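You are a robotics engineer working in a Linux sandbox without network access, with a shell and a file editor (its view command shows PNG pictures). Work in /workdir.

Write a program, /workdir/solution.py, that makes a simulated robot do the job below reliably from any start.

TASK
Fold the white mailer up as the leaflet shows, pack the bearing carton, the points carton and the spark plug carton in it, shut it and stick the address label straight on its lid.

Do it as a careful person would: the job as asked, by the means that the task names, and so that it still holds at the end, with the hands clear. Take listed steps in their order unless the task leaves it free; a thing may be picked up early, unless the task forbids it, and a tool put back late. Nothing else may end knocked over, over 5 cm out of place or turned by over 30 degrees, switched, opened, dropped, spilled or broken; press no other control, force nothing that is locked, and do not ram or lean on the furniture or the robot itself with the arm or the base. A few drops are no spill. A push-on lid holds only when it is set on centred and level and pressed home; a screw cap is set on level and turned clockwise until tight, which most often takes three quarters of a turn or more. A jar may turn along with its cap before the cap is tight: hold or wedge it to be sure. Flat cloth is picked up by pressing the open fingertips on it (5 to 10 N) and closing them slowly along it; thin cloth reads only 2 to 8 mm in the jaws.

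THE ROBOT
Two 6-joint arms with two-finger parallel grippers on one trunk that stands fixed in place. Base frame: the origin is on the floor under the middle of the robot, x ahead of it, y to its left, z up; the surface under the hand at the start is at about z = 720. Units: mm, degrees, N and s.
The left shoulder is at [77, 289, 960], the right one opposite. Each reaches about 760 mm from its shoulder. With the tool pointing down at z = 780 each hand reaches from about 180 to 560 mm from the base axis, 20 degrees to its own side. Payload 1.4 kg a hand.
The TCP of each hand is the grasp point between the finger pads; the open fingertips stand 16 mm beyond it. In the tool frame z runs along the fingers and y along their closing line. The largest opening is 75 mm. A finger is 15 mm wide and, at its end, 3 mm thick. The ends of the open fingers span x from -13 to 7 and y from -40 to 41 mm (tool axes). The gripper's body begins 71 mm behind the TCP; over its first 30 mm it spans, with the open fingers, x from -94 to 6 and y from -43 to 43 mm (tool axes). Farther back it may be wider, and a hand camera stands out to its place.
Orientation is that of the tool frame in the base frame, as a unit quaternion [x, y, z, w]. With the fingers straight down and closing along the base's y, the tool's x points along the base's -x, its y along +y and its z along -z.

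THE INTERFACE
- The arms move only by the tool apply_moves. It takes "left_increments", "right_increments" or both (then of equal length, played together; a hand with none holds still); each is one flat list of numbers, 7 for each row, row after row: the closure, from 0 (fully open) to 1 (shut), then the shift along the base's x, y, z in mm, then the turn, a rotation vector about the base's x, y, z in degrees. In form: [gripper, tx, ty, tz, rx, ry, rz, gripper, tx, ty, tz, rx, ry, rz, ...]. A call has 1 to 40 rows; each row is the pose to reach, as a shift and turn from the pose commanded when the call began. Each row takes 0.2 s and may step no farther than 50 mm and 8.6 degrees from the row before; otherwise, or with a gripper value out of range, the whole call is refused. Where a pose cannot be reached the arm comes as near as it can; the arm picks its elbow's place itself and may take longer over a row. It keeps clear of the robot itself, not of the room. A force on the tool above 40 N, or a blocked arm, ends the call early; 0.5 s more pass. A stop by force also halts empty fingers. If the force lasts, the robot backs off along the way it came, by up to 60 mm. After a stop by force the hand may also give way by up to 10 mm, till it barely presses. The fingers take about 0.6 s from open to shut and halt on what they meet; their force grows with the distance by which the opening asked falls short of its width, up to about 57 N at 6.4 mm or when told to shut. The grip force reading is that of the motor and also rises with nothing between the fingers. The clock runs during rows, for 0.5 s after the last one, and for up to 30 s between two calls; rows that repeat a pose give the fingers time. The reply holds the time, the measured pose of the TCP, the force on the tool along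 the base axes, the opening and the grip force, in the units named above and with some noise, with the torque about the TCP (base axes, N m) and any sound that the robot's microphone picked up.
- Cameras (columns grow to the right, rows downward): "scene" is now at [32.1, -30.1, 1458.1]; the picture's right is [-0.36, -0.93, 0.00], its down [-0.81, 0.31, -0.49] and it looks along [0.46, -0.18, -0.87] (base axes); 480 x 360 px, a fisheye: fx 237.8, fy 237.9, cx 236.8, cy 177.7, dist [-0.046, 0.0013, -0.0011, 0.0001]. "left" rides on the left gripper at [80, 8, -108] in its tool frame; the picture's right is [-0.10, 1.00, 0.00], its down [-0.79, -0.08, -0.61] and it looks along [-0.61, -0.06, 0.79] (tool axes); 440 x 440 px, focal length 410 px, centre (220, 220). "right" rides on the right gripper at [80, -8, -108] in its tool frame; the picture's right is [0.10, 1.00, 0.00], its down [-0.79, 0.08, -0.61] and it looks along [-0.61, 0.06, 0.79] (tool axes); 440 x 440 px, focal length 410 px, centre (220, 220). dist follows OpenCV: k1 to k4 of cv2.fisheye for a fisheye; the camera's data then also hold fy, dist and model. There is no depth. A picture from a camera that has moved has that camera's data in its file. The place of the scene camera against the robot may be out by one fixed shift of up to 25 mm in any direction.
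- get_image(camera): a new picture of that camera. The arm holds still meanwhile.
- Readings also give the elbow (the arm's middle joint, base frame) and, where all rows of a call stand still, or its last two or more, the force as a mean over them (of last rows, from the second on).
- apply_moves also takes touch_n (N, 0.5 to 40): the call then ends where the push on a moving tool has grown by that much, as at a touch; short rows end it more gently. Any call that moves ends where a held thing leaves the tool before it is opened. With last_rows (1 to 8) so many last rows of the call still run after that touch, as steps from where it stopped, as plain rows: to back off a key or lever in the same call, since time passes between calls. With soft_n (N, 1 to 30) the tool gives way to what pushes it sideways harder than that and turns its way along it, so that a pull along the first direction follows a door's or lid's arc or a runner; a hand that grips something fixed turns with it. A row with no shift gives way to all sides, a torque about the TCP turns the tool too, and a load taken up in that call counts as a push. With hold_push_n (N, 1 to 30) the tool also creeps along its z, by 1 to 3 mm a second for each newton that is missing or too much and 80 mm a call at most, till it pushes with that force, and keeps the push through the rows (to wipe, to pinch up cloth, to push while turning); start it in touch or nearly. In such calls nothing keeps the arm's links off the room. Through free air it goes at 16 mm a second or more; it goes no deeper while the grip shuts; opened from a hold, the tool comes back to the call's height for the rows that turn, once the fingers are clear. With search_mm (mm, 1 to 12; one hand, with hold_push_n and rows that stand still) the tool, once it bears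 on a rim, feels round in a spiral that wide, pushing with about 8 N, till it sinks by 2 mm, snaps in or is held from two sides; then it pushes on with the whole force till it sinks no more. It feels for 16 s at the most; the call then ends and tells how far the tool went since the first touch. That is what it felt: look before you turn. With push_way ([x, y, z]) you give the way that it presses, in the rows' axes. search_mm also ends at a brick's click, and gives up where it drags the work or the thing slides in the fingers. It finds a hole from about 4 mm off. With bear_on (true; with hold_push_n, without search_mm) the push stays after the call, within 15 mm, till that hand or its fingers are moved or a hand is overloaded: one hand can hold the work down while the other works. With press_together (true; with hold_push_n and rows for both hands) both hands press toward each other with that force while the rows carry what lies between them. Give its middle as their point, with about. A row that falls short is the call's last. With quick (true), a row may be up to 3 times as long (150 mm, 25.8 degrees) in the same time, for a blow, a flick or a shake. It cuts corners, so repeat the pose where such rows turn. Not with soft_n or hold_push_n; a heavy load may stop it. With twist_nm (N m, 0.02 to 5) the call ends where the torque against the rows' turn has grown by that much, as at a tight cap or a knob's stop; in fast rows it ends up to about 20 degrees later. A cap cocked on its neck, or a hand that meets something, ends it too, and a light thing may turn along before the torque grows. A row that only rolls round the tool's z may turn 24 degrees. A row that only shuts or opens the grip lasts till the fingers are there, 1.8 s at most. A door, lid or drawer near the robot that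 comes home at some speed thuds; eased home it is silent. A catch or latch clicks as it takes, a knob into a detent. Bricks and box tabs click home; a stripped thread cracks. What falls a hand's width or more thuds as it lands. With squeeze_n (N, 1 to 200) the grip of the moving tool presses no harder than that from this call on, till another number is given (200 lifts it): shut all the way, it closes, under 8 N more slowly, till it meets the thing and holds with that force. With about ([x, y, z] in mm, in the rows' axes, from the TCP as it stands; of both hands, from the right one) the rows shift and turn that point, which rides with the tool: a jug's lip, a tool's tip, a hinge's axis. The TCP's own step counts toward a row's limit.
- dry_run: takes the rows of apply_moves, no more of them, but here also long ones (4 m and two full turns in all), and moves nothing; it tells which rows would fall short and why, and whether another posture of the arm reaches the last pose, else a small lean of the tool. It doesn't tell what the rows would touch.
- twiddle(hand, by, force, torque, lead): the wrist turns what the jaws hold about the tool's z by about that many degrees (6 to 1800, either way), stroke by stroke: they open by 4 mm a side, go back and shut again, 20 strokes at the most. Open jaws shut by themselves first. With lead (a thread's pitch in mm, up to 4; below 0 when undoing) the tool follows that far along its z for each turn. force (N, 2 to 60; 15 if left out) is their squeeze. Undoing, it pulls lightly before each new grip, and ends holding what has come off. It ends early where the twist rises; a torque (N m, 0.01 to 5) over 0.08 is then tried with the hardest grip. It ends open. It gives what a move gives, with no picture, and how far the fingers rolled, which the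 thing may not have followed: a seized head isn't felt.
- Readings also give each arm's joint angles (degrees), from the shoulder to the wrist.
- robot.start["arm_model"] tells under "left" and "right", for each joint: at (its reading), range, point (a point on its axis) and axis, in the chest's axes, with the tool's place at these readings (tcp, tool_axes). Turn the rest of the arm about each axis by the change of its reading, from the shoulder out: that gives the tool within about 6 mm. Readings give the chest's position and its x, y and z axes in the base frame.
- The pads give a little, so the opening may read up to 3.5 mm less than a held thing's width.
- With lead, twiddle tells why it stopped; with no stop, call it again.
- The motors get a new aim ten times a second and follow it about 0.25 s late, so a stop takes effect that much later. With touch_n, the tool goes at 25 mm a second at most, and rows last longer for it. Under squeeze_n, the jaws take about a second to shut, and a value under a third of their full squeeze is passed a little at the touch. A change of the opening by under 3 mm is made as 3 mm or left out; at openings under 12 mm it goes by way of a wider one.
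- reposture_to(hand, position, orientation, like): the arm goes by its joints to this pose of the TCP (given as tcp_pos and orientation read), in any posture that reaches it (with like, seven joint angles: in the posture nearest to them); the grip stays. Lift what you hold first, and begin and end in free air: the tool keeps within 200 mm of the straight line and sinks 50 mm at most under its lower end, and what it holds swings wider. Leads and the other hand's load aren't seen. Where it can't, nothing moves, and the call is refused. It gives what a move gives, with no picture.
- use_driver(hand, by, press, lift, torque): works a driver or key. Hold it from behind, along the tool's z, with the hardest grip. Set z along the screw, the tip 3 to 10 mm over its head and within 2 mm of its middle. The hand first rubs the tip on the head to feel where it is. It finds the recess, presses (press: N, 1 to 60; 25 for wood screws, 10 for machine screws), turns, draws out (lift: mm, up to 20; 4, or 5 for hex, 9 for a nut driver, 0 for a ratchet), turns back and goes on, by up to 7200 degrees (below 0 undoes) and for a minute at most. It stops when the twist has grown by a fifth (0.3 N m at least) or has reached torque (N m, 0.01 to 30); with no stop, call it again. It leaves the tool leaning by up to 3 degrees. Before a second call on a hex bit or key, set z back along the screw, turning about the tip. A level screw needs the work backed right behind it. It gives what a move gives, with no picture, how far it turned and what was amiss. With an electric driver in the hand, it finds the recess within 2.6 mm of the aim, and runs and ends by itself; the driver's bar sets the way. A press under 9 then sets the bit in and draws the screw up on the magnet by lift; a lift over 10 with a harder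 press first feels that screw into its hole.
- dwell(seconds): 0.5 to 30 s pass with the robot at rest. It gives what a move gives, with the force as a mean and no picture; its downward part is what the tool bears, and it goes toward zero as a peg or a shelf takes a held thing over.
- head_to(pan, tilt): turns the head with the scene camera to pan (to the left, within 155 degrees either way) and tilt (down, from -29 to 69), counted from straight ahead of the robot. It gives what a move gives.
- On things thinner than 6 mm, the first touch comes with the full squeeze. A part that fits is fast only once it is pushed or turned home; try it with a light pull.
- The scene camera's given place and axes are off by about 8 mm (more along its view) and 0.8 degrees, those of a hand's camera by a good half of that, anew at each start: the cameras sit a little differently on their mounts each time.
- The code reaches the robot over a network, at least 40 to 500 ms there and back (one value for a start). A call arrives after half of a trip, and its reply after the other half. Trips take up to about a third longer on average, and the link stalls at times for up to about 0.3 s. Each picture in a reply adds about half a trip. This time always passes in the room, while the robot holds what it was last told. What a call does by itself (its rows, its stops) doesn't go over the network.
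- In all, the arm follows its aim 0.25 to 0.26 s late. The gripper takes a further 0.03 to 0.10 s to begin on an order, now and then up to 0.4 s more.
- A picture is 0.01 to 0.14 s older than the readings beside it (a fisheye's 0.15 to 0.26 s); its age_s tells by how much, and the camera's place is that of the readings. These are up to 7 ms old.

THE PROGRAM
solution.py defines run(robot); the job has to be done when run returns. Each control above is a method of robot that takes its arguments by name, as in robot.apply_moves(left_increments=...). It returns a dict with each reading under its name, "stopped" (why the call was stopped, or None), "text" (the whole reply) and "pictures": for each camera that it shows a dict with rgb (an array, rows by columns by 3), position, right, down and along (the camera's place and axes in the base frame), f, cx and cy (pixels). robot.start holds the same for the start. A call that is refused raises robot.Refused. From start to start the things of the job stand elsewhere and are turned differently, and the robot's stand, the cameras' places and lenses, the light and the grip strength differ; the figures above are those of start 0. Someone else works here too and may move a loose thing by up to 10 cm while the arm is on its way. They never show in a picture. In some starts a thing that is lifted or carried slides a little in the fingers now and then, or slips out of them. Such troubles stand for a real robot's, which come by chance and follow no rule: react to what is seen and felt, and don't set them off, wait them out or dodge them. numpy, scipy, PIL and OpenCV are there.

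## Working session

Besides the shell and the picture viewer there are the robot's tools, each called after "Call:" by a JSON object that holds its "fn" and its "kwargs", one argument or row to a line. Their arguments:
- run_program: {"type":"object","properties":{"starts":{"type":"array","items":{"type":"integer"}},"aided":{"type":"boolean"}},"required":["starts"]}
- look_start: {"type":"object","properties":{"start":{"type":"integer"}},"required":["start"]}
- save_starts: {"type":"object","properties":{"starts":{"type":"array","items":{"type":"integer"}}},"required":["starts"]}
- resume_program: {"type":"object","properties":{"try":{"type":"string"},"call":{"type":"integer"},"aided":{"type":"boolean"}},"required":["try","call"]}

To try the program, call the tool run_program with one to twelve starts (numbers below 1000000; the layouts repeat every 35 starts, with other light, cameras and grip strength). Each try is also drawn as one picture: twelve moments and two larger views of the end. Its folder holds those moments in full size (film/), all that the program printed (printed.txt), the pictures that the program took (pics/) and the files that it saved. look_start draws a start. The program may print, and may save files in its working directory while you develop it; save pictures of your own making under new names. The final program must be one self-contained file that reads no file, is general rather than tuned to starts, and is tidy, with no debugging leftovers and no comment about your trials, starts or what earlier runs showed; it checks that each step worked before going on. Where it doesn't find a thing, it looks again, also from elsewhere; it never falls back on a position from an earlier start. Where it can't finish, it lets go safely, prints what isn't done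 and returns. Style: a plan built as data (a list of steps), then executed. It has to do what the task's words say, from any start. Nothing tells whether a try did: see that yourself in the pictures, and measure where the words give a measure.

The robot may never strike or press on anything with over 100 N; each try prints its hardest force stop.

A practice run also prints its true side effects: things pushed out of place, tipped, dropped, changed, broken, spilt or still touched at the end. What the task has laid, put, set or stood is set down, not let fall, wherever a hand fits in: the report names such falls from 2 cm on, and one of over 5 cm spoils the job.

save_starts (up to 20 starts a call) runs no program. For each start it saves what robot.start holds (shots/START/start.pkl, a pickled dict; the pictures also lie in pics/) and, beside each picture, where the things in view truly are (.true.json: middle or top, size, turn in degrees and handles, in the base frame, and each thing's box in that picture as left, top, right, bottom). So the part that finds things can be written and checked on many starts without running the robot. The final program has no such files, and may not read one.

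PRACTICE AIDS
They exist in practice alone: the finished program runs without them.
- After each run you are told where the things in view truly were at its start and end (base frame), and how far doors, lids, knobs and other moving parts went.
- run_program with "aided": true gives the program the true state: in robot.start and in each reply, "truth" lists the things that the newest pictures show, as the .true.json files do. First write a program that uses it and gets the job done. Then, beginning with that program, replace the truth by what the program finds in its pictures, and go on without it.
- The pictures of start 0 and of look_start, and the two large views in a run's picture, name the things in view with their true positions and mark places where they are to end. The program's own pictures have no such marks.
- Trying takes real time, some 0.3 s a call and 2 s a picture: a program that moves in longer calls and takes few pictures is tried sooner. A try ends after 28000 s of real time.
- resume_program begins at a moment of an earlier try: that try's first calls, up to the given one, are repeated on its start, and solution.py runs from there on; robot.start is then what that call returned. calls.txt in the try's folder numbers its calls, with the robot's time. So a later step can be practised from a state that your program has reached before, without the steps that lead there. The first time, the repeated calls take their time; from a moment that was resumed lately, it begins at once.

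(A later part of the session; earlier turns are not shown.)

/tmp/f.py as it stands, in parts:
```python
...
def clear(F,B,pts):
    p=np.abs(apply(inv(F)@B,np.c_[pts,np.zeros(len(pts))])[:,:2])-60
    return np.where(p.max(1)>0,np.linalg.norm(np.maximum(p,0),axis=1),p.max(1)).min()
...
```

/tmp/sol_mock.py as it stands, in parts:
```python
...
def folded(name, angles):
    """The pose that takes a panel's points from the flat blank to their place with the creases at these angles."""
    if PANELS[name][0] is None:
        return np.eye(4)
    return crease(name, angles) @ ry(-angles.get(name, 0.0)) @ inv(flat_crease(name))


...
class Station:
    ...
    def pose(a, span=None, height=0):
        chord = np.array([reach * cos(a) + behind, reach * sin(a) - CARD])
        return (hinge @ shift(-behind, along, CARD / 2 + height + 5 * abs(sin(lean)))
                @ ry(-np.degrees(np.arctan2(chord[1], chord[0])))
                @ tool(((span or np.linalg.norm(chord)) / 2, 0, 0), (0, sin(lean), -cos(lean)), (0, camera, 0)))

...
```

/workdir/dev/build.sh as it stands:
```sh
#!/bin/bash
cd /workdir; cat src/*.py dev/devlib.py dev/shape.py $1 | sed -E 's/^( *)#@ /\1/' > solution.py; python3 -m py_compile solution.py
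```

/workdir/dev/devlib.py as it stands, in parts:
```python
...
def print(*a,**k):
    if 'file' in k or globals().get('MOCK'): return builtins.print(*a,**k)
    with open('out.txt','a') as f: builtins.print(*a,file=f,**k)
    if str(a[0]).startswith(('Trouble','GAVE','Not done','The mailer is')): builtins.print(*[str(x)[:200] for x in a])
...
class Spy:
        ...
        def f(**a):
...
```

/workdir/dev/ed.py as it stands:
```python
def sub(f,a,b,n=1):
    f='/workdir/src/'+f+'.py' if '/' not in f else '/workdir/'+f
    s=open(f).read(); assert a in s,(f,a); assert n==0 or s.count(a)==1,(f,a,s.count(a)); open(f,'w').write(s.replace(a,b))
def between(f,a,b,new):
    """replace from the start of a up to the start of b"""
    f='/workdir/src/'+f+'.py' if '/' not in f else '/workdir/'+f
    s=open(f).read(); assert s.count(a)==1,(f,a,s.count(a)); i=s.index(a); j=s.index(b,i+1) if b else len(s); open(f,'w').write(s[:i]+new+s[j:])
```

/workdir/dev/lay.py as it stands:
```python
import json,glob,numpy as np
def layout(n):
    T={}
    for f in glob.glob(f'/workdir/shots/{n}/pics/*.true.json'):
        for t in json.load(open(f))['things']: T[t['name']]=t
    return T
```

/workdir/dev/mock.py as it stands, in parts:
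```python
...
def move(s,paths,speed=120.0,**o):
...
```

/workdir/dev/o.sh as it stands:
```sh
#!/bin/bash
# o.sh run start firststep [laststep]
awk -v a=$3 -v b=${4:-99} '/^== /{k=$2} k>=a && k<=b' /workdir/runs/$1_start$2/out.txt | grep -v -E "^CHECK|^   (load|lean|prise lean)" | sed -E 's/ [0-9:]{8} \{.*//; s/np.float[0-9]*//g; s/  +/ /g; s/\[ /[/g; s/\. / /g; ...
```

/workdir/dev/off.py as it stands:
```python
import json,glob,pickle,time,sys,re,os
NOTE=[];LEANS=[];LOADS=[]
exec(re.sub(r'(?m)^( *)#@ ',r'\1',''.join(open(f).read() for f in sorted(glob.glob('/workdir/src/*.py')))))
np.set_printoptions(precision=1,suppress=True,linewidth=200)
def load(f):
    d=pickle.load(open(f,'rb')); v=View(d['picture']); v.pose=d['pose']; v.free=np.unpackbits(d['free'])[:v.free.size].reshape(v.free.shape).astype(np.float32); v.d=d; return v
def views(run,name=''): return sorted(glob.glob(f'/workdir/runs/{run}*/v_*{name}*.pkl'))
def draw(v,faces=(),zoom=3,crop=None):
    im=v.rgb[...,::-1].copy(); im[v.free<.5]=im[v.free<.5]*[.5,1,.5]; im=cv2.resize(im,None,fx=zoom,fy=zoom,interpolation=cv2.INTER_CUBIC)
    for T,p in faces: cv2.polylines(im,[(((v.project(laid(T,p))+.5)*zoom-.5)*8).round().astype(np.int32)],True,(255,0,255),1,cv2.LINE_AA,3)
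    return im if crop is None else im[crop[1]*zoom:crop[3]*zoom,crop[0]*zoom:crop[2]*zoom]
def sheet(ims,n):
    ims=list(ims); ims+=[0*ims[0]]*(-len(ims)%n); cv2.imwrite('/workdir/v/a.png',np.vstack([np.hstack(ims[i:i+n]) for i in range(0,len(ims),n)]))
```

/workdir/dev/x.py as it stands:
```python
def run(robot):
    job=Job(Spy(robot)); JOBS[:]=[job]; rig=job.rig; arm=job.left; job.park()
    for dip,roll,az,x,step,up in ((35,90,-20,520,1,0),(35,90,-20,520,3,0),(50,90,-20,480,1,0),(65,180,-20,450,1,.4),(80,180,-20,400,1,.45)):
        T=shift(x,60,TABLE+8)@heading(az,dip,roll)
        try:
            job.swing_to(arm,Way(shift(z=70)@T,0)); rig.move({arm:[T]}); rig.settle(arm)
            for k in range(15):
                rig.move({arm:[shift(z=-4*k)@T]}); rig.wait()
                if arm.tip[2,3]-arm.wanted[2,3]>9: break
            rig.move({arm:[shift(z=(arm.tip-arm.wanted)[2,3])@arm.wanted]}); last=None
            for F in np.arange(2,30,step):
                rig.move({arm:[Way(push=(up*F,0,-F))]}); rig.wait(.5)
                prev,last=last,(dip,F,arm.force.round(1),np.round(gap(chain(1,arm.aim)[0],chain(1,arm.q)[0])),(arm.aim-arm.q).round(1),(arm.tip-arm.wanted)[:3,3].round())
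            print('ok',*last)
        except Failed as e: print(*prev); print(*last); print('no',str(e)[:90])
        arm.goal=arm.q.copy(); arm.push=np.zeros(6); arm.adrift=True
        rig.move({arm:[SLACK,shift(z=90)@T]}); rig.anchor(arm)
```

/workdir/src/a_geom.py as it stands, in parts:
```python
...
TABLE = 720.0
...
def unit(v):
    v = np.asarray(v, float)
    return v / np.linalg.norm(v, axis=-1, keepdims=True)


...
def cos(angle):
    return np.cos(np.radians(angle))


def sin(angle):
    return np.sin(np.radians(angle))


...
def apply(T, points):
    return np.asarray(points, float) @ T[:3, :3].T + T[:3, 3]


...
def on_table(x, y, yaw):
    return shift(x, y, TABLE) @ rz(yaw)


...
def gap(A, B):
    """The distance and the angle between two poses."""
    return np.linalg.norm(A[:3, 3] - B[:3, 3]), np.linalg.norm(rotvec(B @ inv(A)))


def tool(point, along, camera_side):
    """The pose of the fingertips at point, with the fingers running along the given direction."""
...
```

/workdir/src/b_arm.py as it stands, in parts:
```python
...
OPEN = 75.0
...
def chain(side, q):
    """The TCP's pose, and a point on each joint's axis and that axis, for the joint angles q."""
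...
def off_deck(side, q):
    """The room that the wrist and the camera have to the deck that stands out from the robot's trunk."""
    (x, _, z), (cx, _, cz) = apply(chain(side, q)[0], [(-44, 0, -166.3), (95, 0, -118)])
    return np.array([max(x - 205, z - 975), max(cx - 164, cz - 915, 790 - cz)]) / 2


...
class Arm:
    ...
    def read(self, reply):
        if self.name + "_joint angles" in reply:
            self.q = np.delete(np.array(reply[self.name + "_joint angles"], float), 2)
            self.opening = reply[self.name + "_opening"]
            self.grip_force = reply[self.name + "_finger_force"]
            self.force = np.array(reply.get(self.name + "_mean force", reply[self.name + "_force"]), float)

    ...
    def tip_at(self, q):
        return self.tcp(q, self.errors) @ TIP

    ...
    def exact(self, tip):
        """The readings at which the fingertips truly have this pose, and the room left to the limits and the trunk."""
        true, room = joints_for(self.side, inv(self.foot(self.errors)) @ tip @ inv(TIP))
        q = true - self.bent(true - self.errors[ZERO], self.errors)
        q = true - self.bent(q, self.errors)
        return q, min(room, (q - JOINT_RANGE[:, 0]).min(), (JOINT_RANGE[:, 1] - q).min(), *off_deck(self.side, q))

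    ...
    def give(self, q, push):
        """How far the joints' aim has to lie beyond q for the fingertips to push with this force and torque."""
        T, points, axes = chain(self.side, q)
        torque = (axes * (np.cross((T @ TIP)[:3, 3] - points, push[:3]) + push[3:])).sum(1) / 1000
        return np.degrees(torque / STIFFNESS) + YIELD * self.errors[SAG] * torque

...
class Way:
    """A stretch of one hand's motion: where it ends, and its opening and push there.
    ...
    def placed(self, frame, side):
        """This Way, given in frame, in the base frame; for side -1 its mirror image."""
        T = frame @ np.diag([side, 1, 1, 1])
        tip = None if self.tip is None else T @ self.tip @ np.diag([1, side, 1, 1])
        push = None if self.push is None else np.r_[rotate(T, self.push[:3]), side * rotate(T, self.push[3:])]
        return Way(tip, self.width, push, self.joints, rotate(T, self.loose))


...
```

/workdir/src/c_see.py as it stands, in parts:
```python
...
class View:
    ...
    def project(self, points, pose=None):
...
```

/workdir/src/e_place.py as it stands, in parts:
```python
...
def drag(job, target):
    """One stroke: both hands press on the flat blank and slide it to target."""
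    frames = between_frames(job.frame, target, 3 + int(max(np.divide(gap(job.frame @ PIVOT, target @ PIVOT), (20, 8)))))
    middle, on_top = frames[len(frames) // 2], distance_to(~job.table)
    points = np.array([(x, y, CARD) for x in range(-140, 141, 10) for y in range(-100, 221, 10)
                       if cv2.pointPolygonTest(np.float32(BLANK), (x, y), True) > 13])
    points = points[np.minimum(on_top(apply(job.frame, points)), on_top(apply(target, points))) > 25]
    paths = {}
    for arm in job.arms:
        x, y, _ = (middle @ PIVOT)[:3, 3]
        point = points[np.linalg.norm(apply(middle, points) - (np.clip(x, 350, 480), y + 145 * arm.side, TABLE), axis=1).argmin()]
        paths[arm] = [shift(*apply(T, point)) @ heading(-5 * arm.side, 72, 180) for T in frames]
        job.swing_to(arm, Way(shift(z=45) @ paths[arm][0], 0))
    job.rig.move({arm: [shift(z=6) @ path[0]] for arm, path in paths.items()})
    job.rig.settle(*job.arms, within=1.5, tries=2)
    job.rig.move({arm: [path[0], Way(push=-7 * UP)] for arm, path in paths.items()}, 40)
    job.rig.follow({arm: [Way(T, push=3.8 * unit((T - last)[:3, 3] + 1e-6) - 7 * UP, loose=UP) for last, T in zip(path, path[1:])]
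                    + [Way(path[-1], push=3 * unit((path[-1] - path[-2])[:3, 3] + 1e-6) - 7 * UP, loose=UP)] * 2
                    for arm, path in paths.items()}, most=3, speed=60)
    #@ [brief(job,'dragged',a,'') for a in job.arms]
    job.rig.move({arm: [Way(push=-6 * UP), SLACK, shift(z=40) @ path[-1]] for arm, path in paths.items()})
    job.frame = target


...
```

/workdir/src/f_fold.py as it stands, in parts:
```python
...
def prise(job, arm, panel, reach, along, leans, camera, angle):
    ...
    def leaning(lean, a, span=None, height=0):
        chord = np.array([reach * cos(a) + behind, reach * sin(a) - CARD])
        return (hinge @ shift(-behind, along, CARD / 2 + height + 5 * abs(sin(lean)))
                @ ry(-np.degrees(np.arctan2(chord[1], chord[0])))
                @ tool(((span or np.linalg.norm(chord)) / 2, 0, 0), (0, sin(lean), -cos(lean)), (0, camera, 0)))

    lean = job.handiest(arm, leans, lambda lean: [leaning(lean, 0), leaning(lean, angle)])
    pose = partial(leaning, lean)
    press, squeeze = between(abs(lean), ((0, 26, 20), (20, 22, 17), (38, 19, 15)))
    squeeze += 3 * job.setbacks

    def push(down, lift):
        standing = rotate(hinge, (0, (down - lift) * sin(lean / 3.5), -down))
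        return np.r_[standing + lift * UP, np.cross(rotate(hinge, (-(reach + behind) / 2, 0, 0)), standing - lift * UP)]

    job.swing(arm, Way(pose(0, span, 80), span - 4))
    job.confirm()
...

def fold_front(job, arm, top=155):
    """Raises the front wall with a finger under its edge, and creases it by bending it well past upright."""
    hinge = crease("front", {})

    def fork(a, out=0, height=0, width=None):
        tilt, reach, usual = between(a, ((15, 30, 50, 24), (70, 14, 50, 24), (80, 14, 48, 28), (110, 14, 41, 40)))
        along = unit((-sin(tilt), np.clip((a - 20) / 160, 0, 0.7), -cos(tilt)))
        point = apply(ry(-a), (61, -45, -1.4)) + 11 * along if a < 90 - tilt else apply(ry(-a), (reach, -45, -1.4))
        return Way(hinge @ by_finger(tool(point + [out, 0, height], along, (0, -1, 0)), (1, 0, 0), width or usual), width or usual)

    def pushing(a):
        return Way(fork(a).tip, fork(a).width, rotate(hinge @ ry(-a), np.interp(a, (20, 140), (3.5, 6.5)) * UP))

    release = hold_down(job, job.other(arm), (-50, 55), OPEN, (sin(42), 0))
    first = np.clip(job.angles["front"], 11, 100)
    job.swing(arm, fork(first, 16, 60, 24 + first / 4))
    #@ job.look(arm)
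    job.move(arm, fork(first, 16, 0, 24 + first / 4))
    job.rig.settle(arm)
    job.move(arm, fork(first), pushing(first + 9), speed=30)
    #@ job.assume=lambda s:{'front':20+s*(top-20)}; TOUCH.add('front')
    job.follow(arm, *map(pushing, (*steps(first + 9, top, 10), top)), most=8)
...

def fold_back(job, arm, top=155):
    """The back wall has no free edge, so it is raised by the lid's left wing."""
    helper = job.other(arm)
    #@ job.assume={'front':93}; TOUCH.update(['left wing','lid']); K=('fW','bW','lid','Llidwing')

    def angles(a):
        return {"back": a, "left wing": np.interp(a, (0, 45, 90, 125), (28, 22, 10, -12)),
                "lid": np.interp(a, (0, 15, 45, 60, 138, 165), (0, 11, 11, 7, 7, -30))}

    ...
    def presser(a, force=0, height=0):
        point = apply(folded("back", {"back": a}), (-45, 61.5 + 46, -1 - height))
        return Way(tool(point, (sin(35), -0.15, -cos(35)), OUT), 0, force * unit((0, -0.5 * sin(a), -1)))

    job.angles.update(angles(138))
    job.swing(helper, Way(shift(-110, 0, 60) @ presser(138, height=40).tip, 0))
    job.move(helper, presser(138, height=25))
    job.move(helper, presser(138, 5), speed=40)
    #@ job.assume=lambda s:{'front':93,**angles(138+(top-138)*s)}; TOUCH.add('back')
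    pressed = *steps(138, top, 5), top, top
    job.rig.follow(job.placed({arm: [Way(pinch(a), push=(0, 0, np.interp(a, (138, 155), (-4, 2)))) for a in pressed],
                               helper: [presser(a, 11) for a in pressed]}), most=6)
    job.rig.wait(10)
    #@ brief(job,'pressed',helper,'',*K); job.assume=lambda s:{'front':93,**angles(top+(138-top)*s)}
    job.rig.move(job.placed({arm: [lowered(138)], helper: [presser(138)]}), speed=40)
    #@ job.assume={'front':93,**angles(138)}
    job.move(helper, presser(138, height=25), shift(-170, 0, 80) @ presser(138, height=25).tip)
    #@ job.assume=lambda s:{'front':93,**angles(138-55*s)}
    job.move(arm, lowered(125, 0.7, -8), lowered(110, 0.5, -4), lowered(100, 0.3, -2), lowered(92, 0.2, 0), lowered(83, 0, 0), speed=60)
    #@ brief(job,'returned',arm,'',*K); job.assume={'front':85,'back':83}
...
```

```bash
cd /workdir; cat dev/mock.py | cut -c1-260; cat dev/shape.py | cut -c1-200
```

```text
"""offline run of the plan with an ideal robot and ideal sight: mock.py layouts [first last] ; V=1 for clearances"""
import sys,os,time,numpy as np
sys.path.insert(0,'/workdir/dev'); os.makedirs('/tmp/mock',exist_ok=True); os.chdir('/tmp/mock')
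from lay import layout
G={'__name__':'sol'}; exec(compile(open(os.environ.get('SOL','/workdir/solution.py')).read(),'solution.py','exec'),G); globals().update({k:v for k,v in G.items() if not k.startswith('__') and k!='print'})
G['MOCK']=True; V=int(os.environ.get('V',0))
def call(s,control,**a):
    for arm in s.arms: arm.q=arm.goal.copy(); arm.opening=arm.width or (60 if any(f.name=="prise" for f in __import__("traceback").extract_stack()) else 0)
    s.heard+='click'; return {'stopped':None}
Rig.call=call; Rig.wait=lambda s,seconds=0:None; Rig.settle=lambda s,*a,**k:None
G['brief']=G['show']=G['save']=G['check_held']=G['log_view']=lambda *a:None
Job.look=lambda s,arm=None:type('V',(),dict(foreign=None,light=0))(); Job.locate=lambda s,*a:None; Job.calibrate=lambda s,n:None; Job.map_table=lambda s:None; Job.sight_blank=lambda s:(s.frame,0)
Job.find=lambda s,finder,what:s.label if what=='label' else finder.__self__.frame
Carton.find=lambda s,v,w:s.frame; Carton.note=0; G['fit_place']=lambda v,i,f,frame,rise=0:(frame,1); G['seek']=lambda v,p,f,*a:f; G['label_is_on']=lambda *a:True; Carton.coloured=lambda *a:(1,0)
def links(side,q):
    P=chain(side,q)[1]
    return np.vstack([np.linspace(P[2],P[3],16),np.linspace(P[3],P[4],5)])
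def cloud(side,q,w,fingers):
    p,n=hand_cloud(side,w); keep=np.ones(len(p),bool) if fingers else ~np.isin(n,('f1','f2'))
    return apply(chain(side,q)[0],p[keep]),n[keep]
def hgap(qa,wa,qb,wb,fingers):
    if np.linalg.norm((chain(1,qa)[0]-chain(-1,qb)[0])[:3,3])>480: return 999,''
    a,na=cloud(1,qa,wa,fingers); b,nb=cloud(-1,qb,wb,fingers); la,lb=links(1,qa),links(-1,qb); ta,tb=cKDTree(a),cKDTree(b)
    d,i=ta.query(b,distance_upper_bound=120); j=d.argmin(); out=[(d[j],na[min(i[j],len(a)-1)]+'/'+nb[j])]
    d,i=ta.query(lb); out.append((d.min()-35,na[i[d.argmin()]]+'/link')); d,i=tb.query(la); out.append((d.min()-35,'link/'+nb[i[d.argmin()]]))
    out.append((cKDTree(la).query(lb)[0].min()-70,'link/link'))
    return min(out)
_send=Rig.send; _move=G['_rmove']
def move(s,paths,speed=120.0,**o):
    before={arm:(arm.goal,arm.aim,arm.width) for arm in s.arms}; sent={}; n0=len(LEANS); trace={arm:[] for arm in s.arms}; give=Arm.give
    def g(arm,q,f):
        if sys._getframe(1).f_code.co_name=='move': trace[arm].append(q)
        return give(arm,q,f)
    Arm.give=g; Rig.send=lambda s,aims,**o:sent.update(aims)
    try: _move(s,paths,speed,**o)
    finally: Arm.give=give; Rig.send=_send
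    n=max(map(len,sent.values())); job=JOBS[0]; notes={}; gc=gw=(999,'')
    things=[(c.name[:5],cKDTree(face_points(c.faces(c.frame),5))) for c in job.cartons]+[('feeder',cKDTree(face_points(feeder_faces(job.label),6)))]
    for k in sorted(set(range(0,n,max(1,n//6)))|{n-1}) if V else ():
        st=[(trace[a][k],*sent[a][k]) if a in sent else before[a] for a in s.arms]
        true=[x[0]+a.bent(x[0],a.errors) for a,x in zip(s.arms,st)]
        gc=min(gc,hgap(st[0][1],st[0][2],st[1][1],st[1][2],False)); gw=min(gw,hgap(true[0],st[0][2],true[1],st[1][2],True))
        for a,x in zip(s.arms,st):
            if a not in sent: continue
            dq=np.abs(x[1]-x[0]).max()
            if dq>11: notes[a.name[0]+' LOAD']=min(notes.get(a.name[0]+' LOAD',(99,)),(-dq,''))
            p=apply(a.tip_at(x[0])@inv(TIP),hand_cloud(a.side,x[2])[0][::3])
            for nm,tree in things:
                d=tree.query(p,distance_upper_bound=9)[0].min()
                if d<8 and not any(f.name in('pick','set_down','pack','move_aside') and getattr(sys._getframe(i).f_locals.get('carton'),'name','')[:5]==nm for i,f in enumerate(__import__('traceback').extract_stack()[::-1])): notes[a.name[0]+' '+nm]=min(notes.g
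            ang=getattr(job,'assume',None)
            if ang is not None and V>1:
                for c in clearances(a.side,a.tip_at(x[0]),x[2],ang((k+1)/n) if callable(ang) else ang,job.frame,near=6):
                    key,_,v=c.partition('='); key,_,at=key.partition('@'); key=a.name[0]+' '+key
                    if 'ROOM' not in key: notes[key]=min(notes.get(key,(99,)),(float(v.split()[0]) if v else 0,at))
    for a in sent: a.aim,a.width=sent[a][-1]
    call(s,'')
    t=' '.join(['cmd %.0f %s'%gc]*int(gc[0]<40)+['true %.0f %s'%gw]*int(gw[0]<15)+['[%s%s %.0f]'%(k,'@'+v[1] if v[1] else '',v[0]) for k,v in notes.items()])
    lean=max(LEANS[n0:],key=lambda l:l[1],default=('',0))
    if lean[1]>(5 if V else 10): t+=' lean %s %.0f'%lean
    if t: print('    %s:'%'/'.join('%s%d'%(f.name[:9],f.lineno) for f in __import__('traceback').extract_stack()[-4:] if f.filename=='solution.py' and f.name not in ('move','follow','swing','draw_back','swing_to')),t)
Rig.follow=lambda s,paths,most=6,speed=80,**o:move(s,paths,speed,**o)
Rig.move=move
_drag=drag; _shove=shove
def drag(job,T): print('    drag',T[:2,3].round(),round(yaw_of(T))); _drag(job,T)
def shove(job,a,T): print('    shove',a.name,T[:2,3].round(),round(yaw_of(T))); _shove(job,a,T)
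G['drag']=drag; G['shove']=shove
#MAIN
first,last=map(int,sys.argv[2:4]) if len(sys.argv)>3 else (0,99)
for n in eval('['+sys.argv[1]+']'):
    class R: start=pickle.load(open(f'/workdir/shots/{n}/start.pkl','rb')); Refused=KeyError
    job=Job(Spy(R())); JOBS[:]=[job]; T=layout(n); t0=time.time()
    fr=lambda name,d,turn=0:on_table(*T[name]['centre'][:2],T[name]['yaw']+turn) if name in T else on_table(*d)
    job.frame=fr('white mailer',None); job.label=shift(z=75)@fr('address label',(560,-330,0),90)
    for c,d,turn in zip(job.cartons,((585,336,10),(520,-200,0),(600,420,0)),(0,90,0)): c.frame=fr(c.name,d,turn)
    edge=min([300]+[c.frame[0,3]-38 for c in job.cartons]+[job.frame[0,3]-110])
    job.table=(GRID[...,0]>edge)&(GRID[...,0]<1000)&(np.abs(GRID[...,1]-job.frame[1,3])<600)
    ex,e0,e1={27:(850,-150,250),16:(810,-200,200),17:(840,-200,200),15:(800,-300,130),6:(715,-90,380),12:(700,-230,200),13:(690,-220,130),14:(650,-250,130),20:(705,-70,360),25:(720,-100,300),11:(735,-200,250),33:(735,-100,300),23:(745,-150,250),10:(735,-200,28
    job.clutter=footprint(laid(*f) for f in feeder_faces(job.label)+label_faces(job.label))|job.tall
    job.park(); print('#### layout',n,[(round(P[0,3]),round(P[1,3]),round(yaw_of(P))) for s in STATIONS for P in [s.place(job)]])
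    for k,step in enumerate(make_plan(job)):
        if k>last: break
        job.assume=dict(job.angles)
        if k<first:
            job.angles.update({3:{"right inner":19},4:{"left inner":19},5:{"front":11},7:{"left wing":14},9:{"left front ear":92,"left back ear":92},11:{"right front ear":92,"right back ear":92}}.get(k,{}))
            if step.at: job.frame=step.at.place(job)
            if k==2:
                for c,p in zip(job.cartons,((500,480,20),(340,-420,-20),(370,480,20))): c.frame=on_table(*p)
            if step.action is pack: job.cartons.remove(step.arguments[0])
            job.angles.update({m:u[0] for m,u in step.bends.items()}); continue
        if V: print('  ==',k,step.title)
        LOADS.clear()
        try: step.do(job); os.environ.get('L') and print('  load',k,step.title,[max([l[1:] for l in LOADS if l[0]==n],default=0) for n in ('left','right')])
        except Failed as e: print('  FAILED',k,step.title,e,[(f.name,f.lineno) for f in __import__('traceback').extract_tb(e.__traceback__)][2:-1]); job.assume=None; job.let_go(); job.angles.update({m:u[0] for m,u in step.bends.items()})
    print('   %.0f s'%(time.time()-t0))
from scipy.spatial import ConvexHull, cKDTree
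def _hullpts(v,step=4):
    v=np.array(v,float); h=ConvexHull(v); out=[]
    for a,b,c in v[h.simplices]:
        n=int(max(np.linalg.norm(a-b),np.linalg.norm(a-c),np.linalg.norm(b-c))/step)+1
        i,j=np.meshgrid(np.arange(n+1),np.arange(n+1)); m=i+j<=n
        out.append(a+np.outer(i[m]/n,b-a)+np.outer(j[m]/n,c-a))
    p=np.vstack(out); _,k=np.unique((p/(step*0.7)).round(),axis=0,return_index=True); return np.vstack([p[k],v])
def _box(x,y,z): return [(a,b,c) for a in x for b in y for c in z]
def _cyl(c,r,z): return [(c[0]+r*cos(a),c[1]+r*sin(a),h) for a in range(0,360,30) for h in z]
FINGER=[_hullpts([(-4,0,16.5),(6,0,16.5),(-4,1.5,16.5),(6,1.5,16.5),(6,0,0),(6,6,0),(-13,0,0),(-10,6,0)],2),
        _hullpts([(6,0,0),(6,6,0),(-13,0,0),(-10,6,0),(-30,0,-10),(-50,0,-32),(6,13,-20),(-35,13,-20),(6,0,-57),(6,30,-45),(6,30,-57),(-70,0,-45),(-60,28,-45),(-90,0,-53),(-90,0,-57),(-90,28,-57)])]
FINGER=np.vstack(FINGER)
PLATE=_hullpts(_box((-95,6),(-50,50),(-57,-85)),6); MOTOR=_hullpts(_cyl((-44,0),29,(-85,-195)),7)
def hand_points(side,width):
    cam=_hullpts(_box((76,100),(8*side-14,8*side+14),(-104,-132)),6); stalk=_hullpts(_box((-15,80),(-6,6),(-118,-128)),6)
    f=FINGER+[0,width/2,0]
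    return dict(f1=f,f2=f*[1,-1,1],plate=PLATE,motor=MOTOR,cam=cam,stalk=stalk)
_HP={}
def hand_cloud(side,width):
    k=(side,round(width))
    if k not in _HP:
        d=hand_points(side,k[1]); _HP[k]=np.vstack(list(d.values())),np.concatenate([[n]*len(p) for n,p in d.items()])
    return _HP[k]
def hand_gap(Ta,wa,Tb,wb):
    a,na=hand_cloud(1,wa); b,nb=hand_cloud(-1,wb)
    d,i=cKDTree(apply(Ta,a)).query(apply(Tb,b)); j=d.argmin(); return d[j],na[i[j]],nb[j]
def _panelpts(name,step=3):
    o=np.array(PANELS[name][3]); lo,hi=o.min(0),o.max(0)
    g=np.array([(x,y) for x in np.arange(lo[0],hi[0],step) for y in np.arange(lo[1],hi[1],step) if cv2.pointPolygonTest(o.astype(np.float32),(float(x),float(y)),False)>=0])
    g=np.vstack([g,edge_points(o,2)[0][:,:2]]); return np.c_[g,np.full(len(g),CARD/2)]
_PP={}; TOUCH=set()
_BLOCK=_hullpts(_box((-32,32),(-30,30),(25,95)),9); _LINK=_hullpts(_box((-100,-20),(-34,34),(-30,45)),10)
def wrist_cloud(side,q):
    """the wrist's motor block and the end of the forearm, in the base frame"""
    _,P,A=chain(side,q); z=A[4]*side; x=unit(P[4]-P[3]); T=shift(*P[4]); T[:3,:3]=np.c_[x,np.cross(z,x),z]
    u=unit(P[2]-P[3]); ring=np.array([30*(cos(a)*A[3]+sin(a)*np.cross(A[3],u)) for a in range(0,360,30)])
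    return np.vstack([apply(T,_BLOCK),apply(T,_LINK),(P[3]+np.arange(0,200,12)[:,None,None]*u+ring).reshape(-1,3)])
def clearances(side,tip,width,ang,B,skip=(),near=12):
    """hand (tip pose in the base frame) against panels, table, deck"""
    if not _PP: _PP.update({n:_panelpts(n) for n in PANELS})
    p,names=hand_cloud(side,width); p=apply(tip@inv(TIP),p); wc=wrist_cloud(side,joints_for(side,tip@inv(TIP))[0]); p=np.vstack([p,wc]); names=np.r_[names,['wrist']*len(wc)]; tree=cKDTree(apply(inv(B)
    for n in PANELS:
        if n in skip: continue
        d,i=tree.query(apply(folded(n,ang),_PP[n]),distance_upper_bound=near+2); j=d.argmin()
        if d[j]<near:
            along=-apply(inv(tip),p[i[j]])[2]
            if not(along<20 and (abs(folded(n,ang)[2,2])>0.999 or n in TOUCH)): out.append('%s:%s@%.0f=%.0f'%(n,names[i[j]],along,d[j]-1.4))
    body=p[apply(inv(tip),p)[:,2]<-30]
    if body[:,2].min()<TABLE+near: out.append('table=%.0f'%(body[:,2].min()-TABLE))
    q,room=joints_for(side,tip@inv(TIP)); P=chain(side,q)[1]
    if room<10: out.append('ROOM=%.0f q=%s'%(room,q.round()))
    if (P[4][0]<205 and P[4][2]<975) or ((p[:,0]<165)&(p[:,2]>800)&(p[:,2]<920)).any(): out.append('DECK')
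    return out
```

```bash
cd /workdir/dev; python3 - <<'EOF'
from ed import *
sub('b_arm','max(cx - 164, cz - 915, 790 - cz)','max(cx - 176, cz - 920, 790 - cz)')
sub('e_place','''        point = points[np.linalg.norm(apply(middle, points) - (np.clip(x, 350, 480), y + 145 * arm.side, TABLE), axis=1).argmin()]
''','''        astray = np.linalg.norm(apply(middle, points) - (np.clip(x, 350, 480), y + 145 * arm.side, TABLE), axis=1)
        cramped = np.maximum(350 - np.min([apply(T, points)[:, 0] for T in frames], 0), 0)
        point = points[(astray + 3 * cramped).argmin()]
''')
sub('f_fold','((0, 26, 20), (20, 22, 17), (38, 19, 15))','((0, 28, 24), (20, 22, 17), (38, 19, 15))')
sub('f_fold','np.clip((a - 20) / 160, 0, 0.7)','np.interp(a, (15, 35, 85, 115, 140), (0, -0.35, -0.3, 0.3, 0.7))')
sub('f_fold','def fold_front(job, arm, top=155):','def fold_front(job, arm, top=150):')
s=open('mock.py').read()
s=s.replace("trace[arm].append(q)\n","trace[arm].append(q); BL.append((round(40+6*max(1.3*np.linalg.norm(f[:3])-1.5,0)-12-gap(chain(arm.side,q)[0],chain(arm.side,q+give(arm,q,1.3*f))[0])[0]),arm.name[0],round(np.linalg.norm(f[:3]),1)))\n")
s=s.replace("def move(s,paths,speed=120.0,**o):\n","BL=[]\ndef move(s,paths,speed=120.0,**o):\n    BL.clear()\n")
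s=s.replace("    if t: print(","    if min(BL)[0]<8: t+=' BLOCK %d %s %s'%min(BL)\n    if t: print(")
open('mock.py','w').write(s)
EOF
echo 'def run(robot): go(robot)' > x.py; ./build.sh dev/x.py; cd ..; python3 -u dev/mock.py 17 3 20 | cut -c1-150; V=1 python3 -u dev/mock.py 17,27 6 6 | cut -c1-150
```

```text
#### layout 17 [(416, 20, -90), (415, 10, -90), (395, 10, -90), (440, 0, -90)]
    prise_win1600/prise1573:  BLOCK -3 l 16.1
    prise_win1600/prise1574:  BLOCK -3 l 16.1
    prise_win1600/prise1578:  BLOCK -6 l 16.7
    fold_back1713:  BLOCK 1 l 7.3
    fold_back1717:  BLOCK 7 l 11.3
    set_wall1792:  BLOCK 1 l 4.0
    shove right [395.  10.] -90
    shove right [440.   0.] -90
    fold_wing1983/hold_side1914:  BLOCK 5 r 12.0
    fold_wing1989/release1918:  BLOCK 7 r 10.0
    fold_wing1983/hold_side1914:  BLOCK 5 l 12.0
    fold_wing1989/release1918:  BLOCK 7 l 10.0
    fold_tuck1995/hold_side1914:  BLOCK 5 l 12.0
    turn_flap1947:  BLOCK 1 r 2.6
    fold_tuck1999/release1918:  BLOCK 7 l 10.0
    shut_lid2042:  BLOCK 6 r 3.5
    shut_lid2042:  BLOCK 5 r 3.4
    shut_lid2042:  BLOCK 4 r 3.3
    shut_lid2042:  BLOCK 4 r 3.3
    shut_lid2042:  BLOCK 4 r 3.2
    do2179/shut_lid2046:  BLOCK 4 r 3.2
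    shut_lid2049:  BLOCK -5 r 4.0
    shut_lid2049:  BLOCK -3 r 4.0
    shut_lid2049:  BLOCK 2 r 4.0
    shut_lid2049:  BLOCK 5 r 4.0
    do2179/shut_lid2052:  BLOCK -3 r 6.0
    do2179/shut_lid2052:  BLOCK -14 r 9.0
    do2179/shut_lid2056:  BLOCK -8 r 7.2
   label 30 5 [ 0.  0. -6.] 0.0 1
   11 s
#### layout 17 [(416, 20, -90), (415, 10, -90), (395, 10, -90), (440, 0, -90)]
  == 6 fold the front wall up
    fold_fron1650: cmd 36 plate/plate true 2 f1/f1
    do2179/fold_fron1654: cmd 36 plate/plate true 1 f1/f1
    do2179/fold_fron1656: cmd 29 plate/plate true 4 plate/f1
    do2179/fold_fron1658: cmd 28 plate/plate
    fold_fron1660/<lambda>1614: cmd 28 plate/plate
   2 s
#### layout 27 [(416, 20, -90), (415, 10, -90), (395, 110, -87), (440, 0, -90)]
  == 6 fold the front wall up
    fold_fron1650: cmd 36 plate/plate true 2 f1/f1
    do2179/fold_fron1654: cmd 36 plate/plate true 1 f1/f1
    do2179/fold_fron1656: cmd 29 plate/plate true 4 plate/f1
    do2179/fold_fron1658: cmd 28 plate/plate
    fold_fron1660/<lambda>1614: cmd 28 plate/plate
   2 s
```

```bash
cd /workdir; sed 's/np.interp(a, (15, 35, 85, 115, 140), (0, -0.35, -0.3, 0.3, 0.7))/np.clip((a - 20) \/ 160, 0, 0.7)/' solution.py > /tmp/s_old.py; SOL=/tmp/s_old.py V=1 python3 -u dev/mock.py 17 6 6 | cut -c1-150; for L in "(15, 35, 70, 100, 130), (0, -0.3, -0.2, 0.4, 0.7)" "(15, 35, 75, 95, 120), (0, -0.25, -0.15, 0.3, 0.7)" "(15, 35, 80, 105, 125), (0, -0.3, -0.2, 0.35, 0.7)"; do sed "s/(15, 35, 85, 115, 140), (0, -0.35, -0.3, 0.3, 0.7)/$L/" solution.py > /tmp/s_old.py; echo $L; SOL=/tmp/s_old.py V=1 python3 -u dev/mock.py 17 6 6 | cut -c1-150 | grep fold_; done; cat src/g_lid.py
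```

```text
#### layout 17 [(416, 20, -90), (415, 10, -90), (395, 10, -90), (440, 0, -90)]
  == 6 fold the front wall up
    fold_fron1650:  BLOCK -5 l 5.0
   2 s
(15, 35, 70, 100, 130), (0, -0.3, -0.2, 0.4, 0.7)
    fold_fron1650:  BLOCK 3 l 5.2
(15, 35, 75, 95, 120), (0, -0.25, -0.15, 0.3, 0.7)
    fold_fron1650:  BLOCK 3 l 5.2
(15, 35, 80, 105, 125), (0, -0.3, -0.2, 0.35, 0.7)
    fold_fron1650: true 12 f1/f1 BLOCK 7 l 5.3
    do2179/fold_fron1654: true 13 f1/f1
    do2179/fold_fron1656: cmd 37 plate/plate
    fold_fron1660/<lambda>1614: cmd 33 plate/plate
# ---------------------------------------------------------------- the lid

TRAY = {**STANDING, **{side + part: angle for side in ("left ", "right ") for part, angle in (
    ("front ear", 90), ("back ear", 90), ("outer", 90), ("top", 80), ("inner", 100))}}


def hold_side(job, arm):
    """Holds the mailer by its side wall."""
    jaws = lambda height=0: shift(-99.5, -26, 44 + height) @ heading(90, 45, 180)
    job.swing(arm, Way(jaws(70), 40))
    job.confirm()
    job.move(arm, jaws(70), jaws())
    job.rig.settle(arm)
    job.rig.grip(arm, 0)
    job.move(arm, Way(push=(0, 0, -12)))
    job.confirm()

    def release():
        job.move(arm, SLACK)
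        job.rig.grip(arm, 40)
        job.move(arm, jaws(70))
    return release


def at_flap(panel, lid, angle, point, slant, camera, tilt=0):
    """Jaws either side of a flap's plane, at a point of its crease's frame; they point at the crease, but for slant."""
    return crease(panel, {**TRAY, "lid": lid}) @ ry(-angle) @ shift(*point) @ ry(-tilt) @ tool(
        (0, 0, 0), (-cos(slant), sin(slant), 0), (camera * sin(slant), camera * cos(slant), 0))


def turn_flap(job, arm, panel, along, slant, moment, lids):
    """Turns the tuck or a wing in between the fingers, while the lid goes through the given angles."""
    def turned(a, share):
        lid = np.interp(a, (0, 105), lids)
        tip, hinge = at_flap(panel, lid, a, (26, along, 0), slant, 1), crease(panel, {**TRAY, "lid": lid})
        force = 0 * UP if "wing" in panel else rotate(rx(lid), BACK) * (moment + 4 * (lids[0] - lid)) / 120
        torque = -hinge[:3, 1] * moment - np.cross(tip[:3, 3] - apply(hinge, (0, along, 0)), force)
        return Way(tip, 0, share * np.r_[force, torque])

    #@ nm=panel.replace('left',arm.name); K=('lid','tuck','Llidwing','Rlidwing','fW','bW'); base={**job.assume}; job.assume=base; TOUCH.add(nm)
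    start = at_flap(panel, 0, lids[0], (26, along, 0), slant, 1)
    job.swing(arm, Way(start @ shift(z=-80), 50))
    job.move(arm, start)
    job.rig.settle(arm)
    job.move(arm, Way(turned(0, 0).tip, 20), speed=60)
    job.rig.grip(arm, 0)
    #@ brief(job,'pinched',arm,arm.name,*K); job.assume=lambda s:{**base,nm:105*s,'lid':np.interp(s,(0,1),lids)}
    job.follow(arm, *[turned(a, min(1, a / 30)) for a in steps(0, 105, 10)], most=3)
    job.rig.wait(8)
    #@ brief(job,'turned',arm,'scene',*K); job.assume=lambda s:{**base,nm:105-40*s,'lid':np.interp(105-40*s,(0,105),lids)}
    job.move(arm, *[turned(a, (a - 65) / 40) for a in steps(105, 65, 10)])
    #@ job.assume=job.assume(1)
    job.rig.grip(arm, 24)
    job.draw_back(arm, 70)
    #@ brief(job,'let go',arm,'',*K)


def flatten_flap(job, arm, panel, along, slant, camera, force, lids, tilt):
    """Squeezes a flap that has been turned in flat against the lid, so that it keeps more than a right angle."""
    def astride(x, width=44):
        lid = np.interp(x, (0, 50), lids[::-1])
        inward = -crease(panel, {**TRAY, "lid": lid})[:3, 0]
        return Way(at_flap(panel, lid, 0, (x, along, width / 2 - 5), slant, camera, tilt * (width - 14) / 30), width,
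                   inward * force * np.interp(x, (-25, 0, 25, 35), (0.7, 1, 0.3, 0)))

    #@ nm=panel.replace('left',arm.name); K=('lid','tuck','Llidwing','Rlidwing','fW','bW'); base={**job.assume}; job.assume=base; TOUCH.add(nm)
    job.swing(arm, Way(astride(50).tip @ shift(z=-35), 44))
    job.move(arm, astride(50))
    job.rig.settle(arm)
    #@ brief(job,'before',arm,arm.name,*K); job.assume=lambda s:{**base,nm:65+60*s*s,'lid':np.interp(s,(0,.67),lids)}
    job.follow(arm, *map(astride, steps(50, -25, 7)), most=6)
    #@ brief(job,'astride',arm,arm.name,*K); job.assume=None
    job.move(arm, astride(-25, 14), speed=30)
    job.rig.grip(arm, 0)
    job.move(arm, SLACK)
    job.rig.wait(10)
    #@ brief(job,'flat',arm,arm.name,*K)
    job.move(arm, Way(astride(-20, 50).tip, 50), at_flap(panel, lids[1], 0, (50, along, 20), slant, camera, tilt), speed=50)
    #@ job.assume={**base,nm:103,'lid':lids[1]/2}; brief(job,'flap done',arm,'scene',*K)


def fold_wing(job, arm):
    #@ job.assume={**job.angles}; TOUCH.update([a+b for a in ('left ','right ') for b in ('outer','inner','top','front ear')])
    release = hold_side(job, job.other(arm))
    turn_flap(job, arm, "left wing", -205, 33, 160, (0, 0))
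    job.angles[arm.name + " wing"] = 65
    flatten_flap(job, arm, "left wing", -190, 35, -1, 4.5, (0, 0), 0)
    job.angles[arm.name + " wing"] = 103
    job.stand_off(arm)
    release()
    job.stand_off(job.other(arm))


def fold_tuck(job, arm):
    #@ job.assume={**job.angles}
    release = hold_side(job, job.other(arm))
    turn_flap(job, arm, "tuck", 65, -14, 280, (15, -28))
    job.angles["tuck"] = 58
    job.stand_off(arm)
    release()
    job.stand_off(job.other(arm))


def shut_lid(job, arm):
    """Brings the lid down with one finger on it, while the other keeps the tuck turned in."""
    def jaws(lid, point, tilt, slant, width, finger):
        T = at_flap("tuck", lid, 0, point, slant, 1, tilt)
        return T @ shift(0, -finger * np.sign(T[:3, 1] @ rotate(rx(lid), -BACK)) * width / 2, 0)

    def push(lid, along, onto):
        return rotate(crease("tuck", {**TRAY, "lid": lid}), (-along, 0, onto))

    def tucking(tuck):
        lid, tilt, slant, width, along, onto = between(tuck, (
            (58, -5, 12, -48, 58, 0, 0), (62, 5, 5, -46, 58, 1.5, 0.4), (70, 13, 0, -42, 58, 3, 0.2), (82, 15, -10, -38, 58, 4.3, 0),
            (95, 14, -18, -35, 54, 5.5, -0.3), (113, 14, -26, -35, 48, 6.3, -0.8)))
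        point = apply(ry(-tuck), (40, 20, -1.4))
        return Way(jaws(lid, point, tilt, slant, width, 1), width, push(lid, along, onto))

    def astride(lid, width):
        along, onto = between(lid, ((14, 6, 1), (25, 4.5, 2.4), (45, 2.5, 2.7), (70, 1.2, 3)))
        return Way(jaws(lid, (-0.86 * width, 20, -1.4), -26, -35, width, -1), 0, push(lid, along, onto))

    def pressing(lid, depth):
        return Way(jaws(lid, (-depth, 20, -1.4), np.interp(lid, (70, 76, 90), (-26, -40, -57)), -35, 66, -1), 66, push(lid, 0.5, 4))

    #@ K=('lid','tuck','Llidwing','Rlidwing','fW','bW'); base={**TRAY,'tuck':58,'left wing':104,'right wing':104}; job.assume={**base,'lid':-5}; TOUCH.update(['lid','front','tuck'])
    job.swing(arm, Way(shift(-50, 0, 25) @ tucking(58).tip, 58))
    job.confirm()
    job.move(arm, shift(z=14) @ tucking(58).tip)
    job.rig.settle(arm)
    #@ brief(job,'before',arm,arm.name,*K)
    for tuck in (58, 60, 62, 66, *steps(66, 113, 6), 113):
        #@ job.assume={**base,'lid':np.interp(tuck,(58,62,70),(-5,5,14)),'tuck':tuck}
        job.follow(arm, tucking(tuck), most=3)
        #@ brief(job,'t%d'%tuck,arm,arm.name*int(tuck in(62,113)),*K)
    job.rig.grip(arm, 0, 11)
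    job.rig.wait()
    width = arm.opening if not globals().get('MOCK') else 40
    #@ brief(job,'squeezed',arm,arm.name,*K)
    for lid in steps(14, 70, 5):
        #@ job.assume={**base,'lid':lid,'tuck':114}
        job.follow(arm, astride(lid, width), most=3)
        if gap(arm.tip, arm.wanted)[0] > 25:
            raise Failed('the lid jams')
        #@ brief(job,'a%d'%lid,arm,arm.name*int(lid>60),*K)
    job.move(arm, Way(jaws(70, (-0.86 * width, 20, -1.4), -26, -35, width, -1), width), speed=40, squeeze_n=200)
    for lid in (72, *steps(72, 90, 5)):
        #@ job.assume={**base,'lid':lid,'tuck':np.interp(lid,(70,90),(104,90))}
        job.follow(arm, pressing(lid, 0.86 * width), most=3)
        #@ brief(job,'p%d'%lid,arm,arm.name*int(lid<73),*K)
    for force in (6, 9):
        job.move(arm, Way(push=(0, 0, -force)))
        #@ brief(job,'press',arm,'',*K)
    job.rig.wait(10)
    #@ brief(job,'home',arm,'',*K)
    job.move(arm, SLACK, shift(z=80) @ pressing(90, 0.86 * width).tip, speed=40)
    job.angles.update(lid=90, tuck=90)
    job.stand_off(arm)
```

```bash
cd /workdir; tail -n 3 runs/083_start14/moves.txt | sed 's/.* r want/r want/'; grep -A2 "STOP" runs/083_start14/out.txt | cut -c1-200; for s in 6 18 21; do grep -E "^5[0-9][0-9] l want.* r want" runs/083_start$s/moves.txt | tail -n 3 | head -n 2| sed 's/.* r want/r want/'; done; cat > dev/t.py <<'EOF'
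exec(open('/workdir/dev/pose.py').read())
arm=ARM[-1]
FS=[on_table(416,20,-90),on_table(416,100,-80),on_table(400,180,-71),on_table(420,-30,-95)]
def dev(way,B,arm=arm):
    w=way.placed(B,arm.side); q,room=arm.exact(w.tip); g=arm.give(q,w.push*11)
    return gap(chain(arm.side,q)[0],chain(arm.side,q+g)[0])[0]/11, min(room,arm.exact(arm.tip_at(q+g))[1])
def presser(a,lx,ly):
    point = apply(folded("back", {"back": a}), (-45, 61.5 + 46, -1))
    return Way(tool(point, (sin(lx), ly, -cos(lx)), (-1,0,0)), 0, unit((0, -0.5 * sin(a), -1)))
for lx in (15,25,35,45):
    print(lx,*['| %.2f: %s r%d'%(l,'/'.join('%.1f'%dev(presser(148,lx,l),B)[0] for B in FS),min(dev(presser(148,lx,l),B)[1] for B in FS)) for l in (-.45,-.3,-.15,0,.2)])
EOF
python3 dev/t.py
```

```text
r want[45. 27. 31.] miss[-1.  5.  1.] push[  0.1  -3.5 -10.2] w0 g41
r want[45. 24. 29.] miss[-2.  8.  4.] push[  0.4  -3.6 -10.1] w0 g41
r want[45. 22. 26.] miss[-1.  9.  6.] push[  0.5  -3.9 -10.3] w0 g41
   [542] STOP stopped in row 6 (right hand): the arm was blocked; the commanded pose is now the measured one
Trouble as I tried to fold the back wall up: a move was cut short: stopped in row 6 (right hand): the arm was blocked; the commanded pose is now the measured one.
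   lean ('right', np.float64(17.74894293057972))
15 | -0.45: 3.7/3.7/3.7/3.6 r-138 | -0.30: 4.2/4.2/4.2/4.0 r-107 | -0.15: 5.1/5.3/5.3/4.8 r-72 | 0.00: 6.1/6.7/6.7/5.9 r-37 | 0.20: 7.5/8.2/8.7/7.2 r4
25 | -0.45: 4.1/4.1/4.1/4.0 r-125 | -0.30: 4.7/4.8/4.8/4.4 r-91 | -0.15: 5.7/6.1/6.0/5.4 r-54 | 0.00: 6.9/7.4/7.5/6.6 r-15 | 0.20: 8.4/9.1/9.7/8.2 r25
35 | -0.45: 4.7/4.6/4.6/4.4 r-116 | -0.30: 5.2/5.4/5.4/4.9 r-79 | -0.15: 6.2/6.7/6.7/5.9 r-37 | 0.00: 7.5/8.1/8.4/7.2 r0 | 0.20: 9.2/9.9/10.5/8.9 r38
45 | -0.45: 5.2/5.2/5.1/4.8 r-112 | -0.30: 5.7/6.0/5.9/5.3 r-70 | -0.15: 6.6/7.2/7.3/6.2 r-24 | 0.00: 7.9/8.5/9.0/7.5 r18 | 0.20: 9.7/10.3/11.0/9.3 r46
```

```bash
cd /workdir/dev; python3 - <<'EOF'
from ed import *
sub('f_fold','(15, 35, 85, 115, 140), (0, -0.35, -0.3, 0.3, 0.7)','(15, 35, 80, 105, 125), (0, -0.3, -0.2, 0.35, 0.7)')
sub('f_fold','(-50, 55), OPEN','(-58, 55), OPEN')
sub('f_fold','def fold_back(job, arm, top=155):','def fold_back(job, arm, top=152):')
sub('f_fold','(-45, 61.5 + 46, -1 - height)','(-45, 61.5 + 50, -1 - height)')
sub('f_fold','helper: [presser(a, 11) for a in pressed]}), most=6)','helper: [presser(a, 9) for a in pressed]}), most=3)')
EOF
cd ..; for s in 6 14 18 21; do W=200 dev/o.sh 083 $s 6 9 | grep -E "at \[|==|ears"; done; ls runs/083_start6/v_* runs/079_start20/v_* | tail -n 60 | tr '\n' ' ' | sed 's/runs\/[0-9]*_//g'
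```

```text
== 6 fold the front wall up
[297] at [406 1] -94.8 share 1.00 err [5.9 -1.5 0.2]
[309] at [406 2] -94.8 share 1.00 err [5.6 -1.4 0.2]
[348] at [406 2] -95.1 share 0.99 err [6.2 -1.7 -0.1] f=81 LfE=-38/-38 RfE=-40/-38
== 7 lift the left wing's edge
[351] at [406 2] -95.1 share 0.98 err [6.2 -1.7 -0.1]
== 8 fold the back wall up
[376] at [405 1] -96.3 share 1.00 err [5.3 -2 -0.3]
[388] at [405 1] -96.4 share 1.00 err [5.4 -1.7 -0.4]
[452] at [415 -3] -97.0 share 0.96 err [6.2 -2.1 0 ] Lwing=3/0 b=92 lid=-2 LbE=-33 RbE=-33/-33
== 9 fold the left ears in
[456] at [415 -3] -97.0 share 0.96 err [6.3 -2.1 0 ]
[459] at [415 -3] -97.0 share 0.93 err [6.2 -2 0 ]
[477] at [411 38] -88.2 share 0.99 err [5.7 -1.8 -0.2]
[480] at [411 39] -88.3 share 0.98 err [5.7 -1.4 -0.3]
[492] at [411 38] -88.3 share 0.99 err [5.6 -1.5 -0.3]
Trouble as I tried to fold the left ears in: the back ear jams.
GAVE UP fold the left ears in
== 6 fold the front wall up
[407] at [414 164] -67.0 share 0.99 err [7.4 -2.6 0 ]
[419] at [414 165] -67.0 share 1.00 err [7 -2.3 -0 ]
[458] at [414 164] -67.2 share 0.99 err [6.5 -2.4 -0.2] f=96 LfE=-40/-38 RfE=-39/-38
== 7 lift the left wing's edge
[461] at [414 163] -67.2 share 0.98 err [6.6 -2.5 -0.2]
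== 8 fold the back wall up
[483] at [412 164] -67.4 share 0.99 err [5.9 -2.2 -0.4]
[495] at [413 164] -67.3 share 1.00 err [6.6 -2.3 -0.3]
== 6 fold the front wall up
[316] at [431 22] -90.6 share 1.00 err [-2.1 -6.4 -0.6]
[328] at [431 22] -90.5 share 0.99 err [-2.1 -6.5 -0.5]
[367] at [431 23] -91.2 share 0.98 err [-2.9 -6.4 -0.2] f=131 LfE=-41/-15 RfE=-41/-15
== 6 fold the front wall up
[270] at [425 25] -86.6 share 0.93 err [8 1.8 0.4]
[282] at [425 25] -86.7 share 0.95 err [7.9 1.9 0.3]
[321] at [427 27] -87.5 share 0.96 err [6.9 2.2 0.5] f=118 LfE=-57/-37 RfE=-57/-37
start6/v_0032_left.pkl start6/v_0035_scene.pkl start6/v_0038_right.pkl start6/v_0041_right.pkl start6/v_0044_right.pkl start6/v_0047_right.pkl start6/v_0050_right.pkl start6/v_0053_right.pkl start6/v_0056_right.pkl start6/v_0059_right.pkl start6/v_0062_right.pkl start6/v_0066_scene.pkl start6/v_0069_scene.pkl start6/v_0076_left.pkl start6/v_0104_scene.pkl start6/v_0110_right.pkl start6/v_0140_scene.pkl start6/v_0160_scene.pkl start6/v_0163_left.pkl start6/v_0166_left.pkl start6/v_0169_left.pkl start6/v_0172_left.pkl start6/v_0175_left.pkl start6/v_0178_left.pkl start6/v_0181_left.pkl start6/v_0184_scene.pkl start6/v_0187_right.pkl start6/v_0190_right.pkl start6/v_0193_right.pkl start6/v_0196_right.pkl start6/v_0199_right.pkl start6/v_0202_right.pkl start6/v_0205_right.pkl start6/v_0208_scene.pkl start6/v_0211_scene.pkl start6/v_0213_right.pkl start6/v_0235_scene.pkl start6/v_0238_scene.pkl start6/v_0241_scene.pkl start6/v_0243_left.pkl start6/v_0265_scene.pkl start6/v_0268_scene.pkl start6/v_0271_scene.pkl start6/v_0273_left.pkl start6/v_0294_scene.pkl start6/v_0297_scene.pkl start6/v_0309_scene.pkl start6/v_0312_left.pkl start6/v_0348_scene.pkl start6/v_0351_scene.pkl start6/v_0353_left.pkl start6/v_0376_scene.pkl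 start6/v_0388_scene.pkl start6/v_0391_left.pkl start6/v_0452_scene.pkl start6/v_0456_scene.pkl start6/v_0459_scene.pkl start6/v_0477_scene.pkl start6/v_0480_scene.pkl start6/v_0492_scene.pkl 
```

```bash
cd /workdir; cat > dev/t.py <<'EOF'
exec(open('/workdir/dev/off.py').read())
ims=[]
for f in ['083_start18/v_0367','083_start21/v_0321','083_start6/v_0452',sorted(glob.glob('/workdir/runs/079_start20/v_*scene*'))[-4][14:-10]]:
    v=load('/workdir/runs/'+f+'_scene.pkl'); c=v.project(apply(v.d['frame'],(0,10,30))).astype(int)
    ims.append(cv2.resize(v.rgb[c[1]-45:c[1]+45,c[0]-65:c[0]+65,::-1],None,fx=5,fy=5,interpolation=cv2.INTER_CUBIC))
sheet(ims,2)
EOF
python3 dev/t.py
```

```text
(no output)
```

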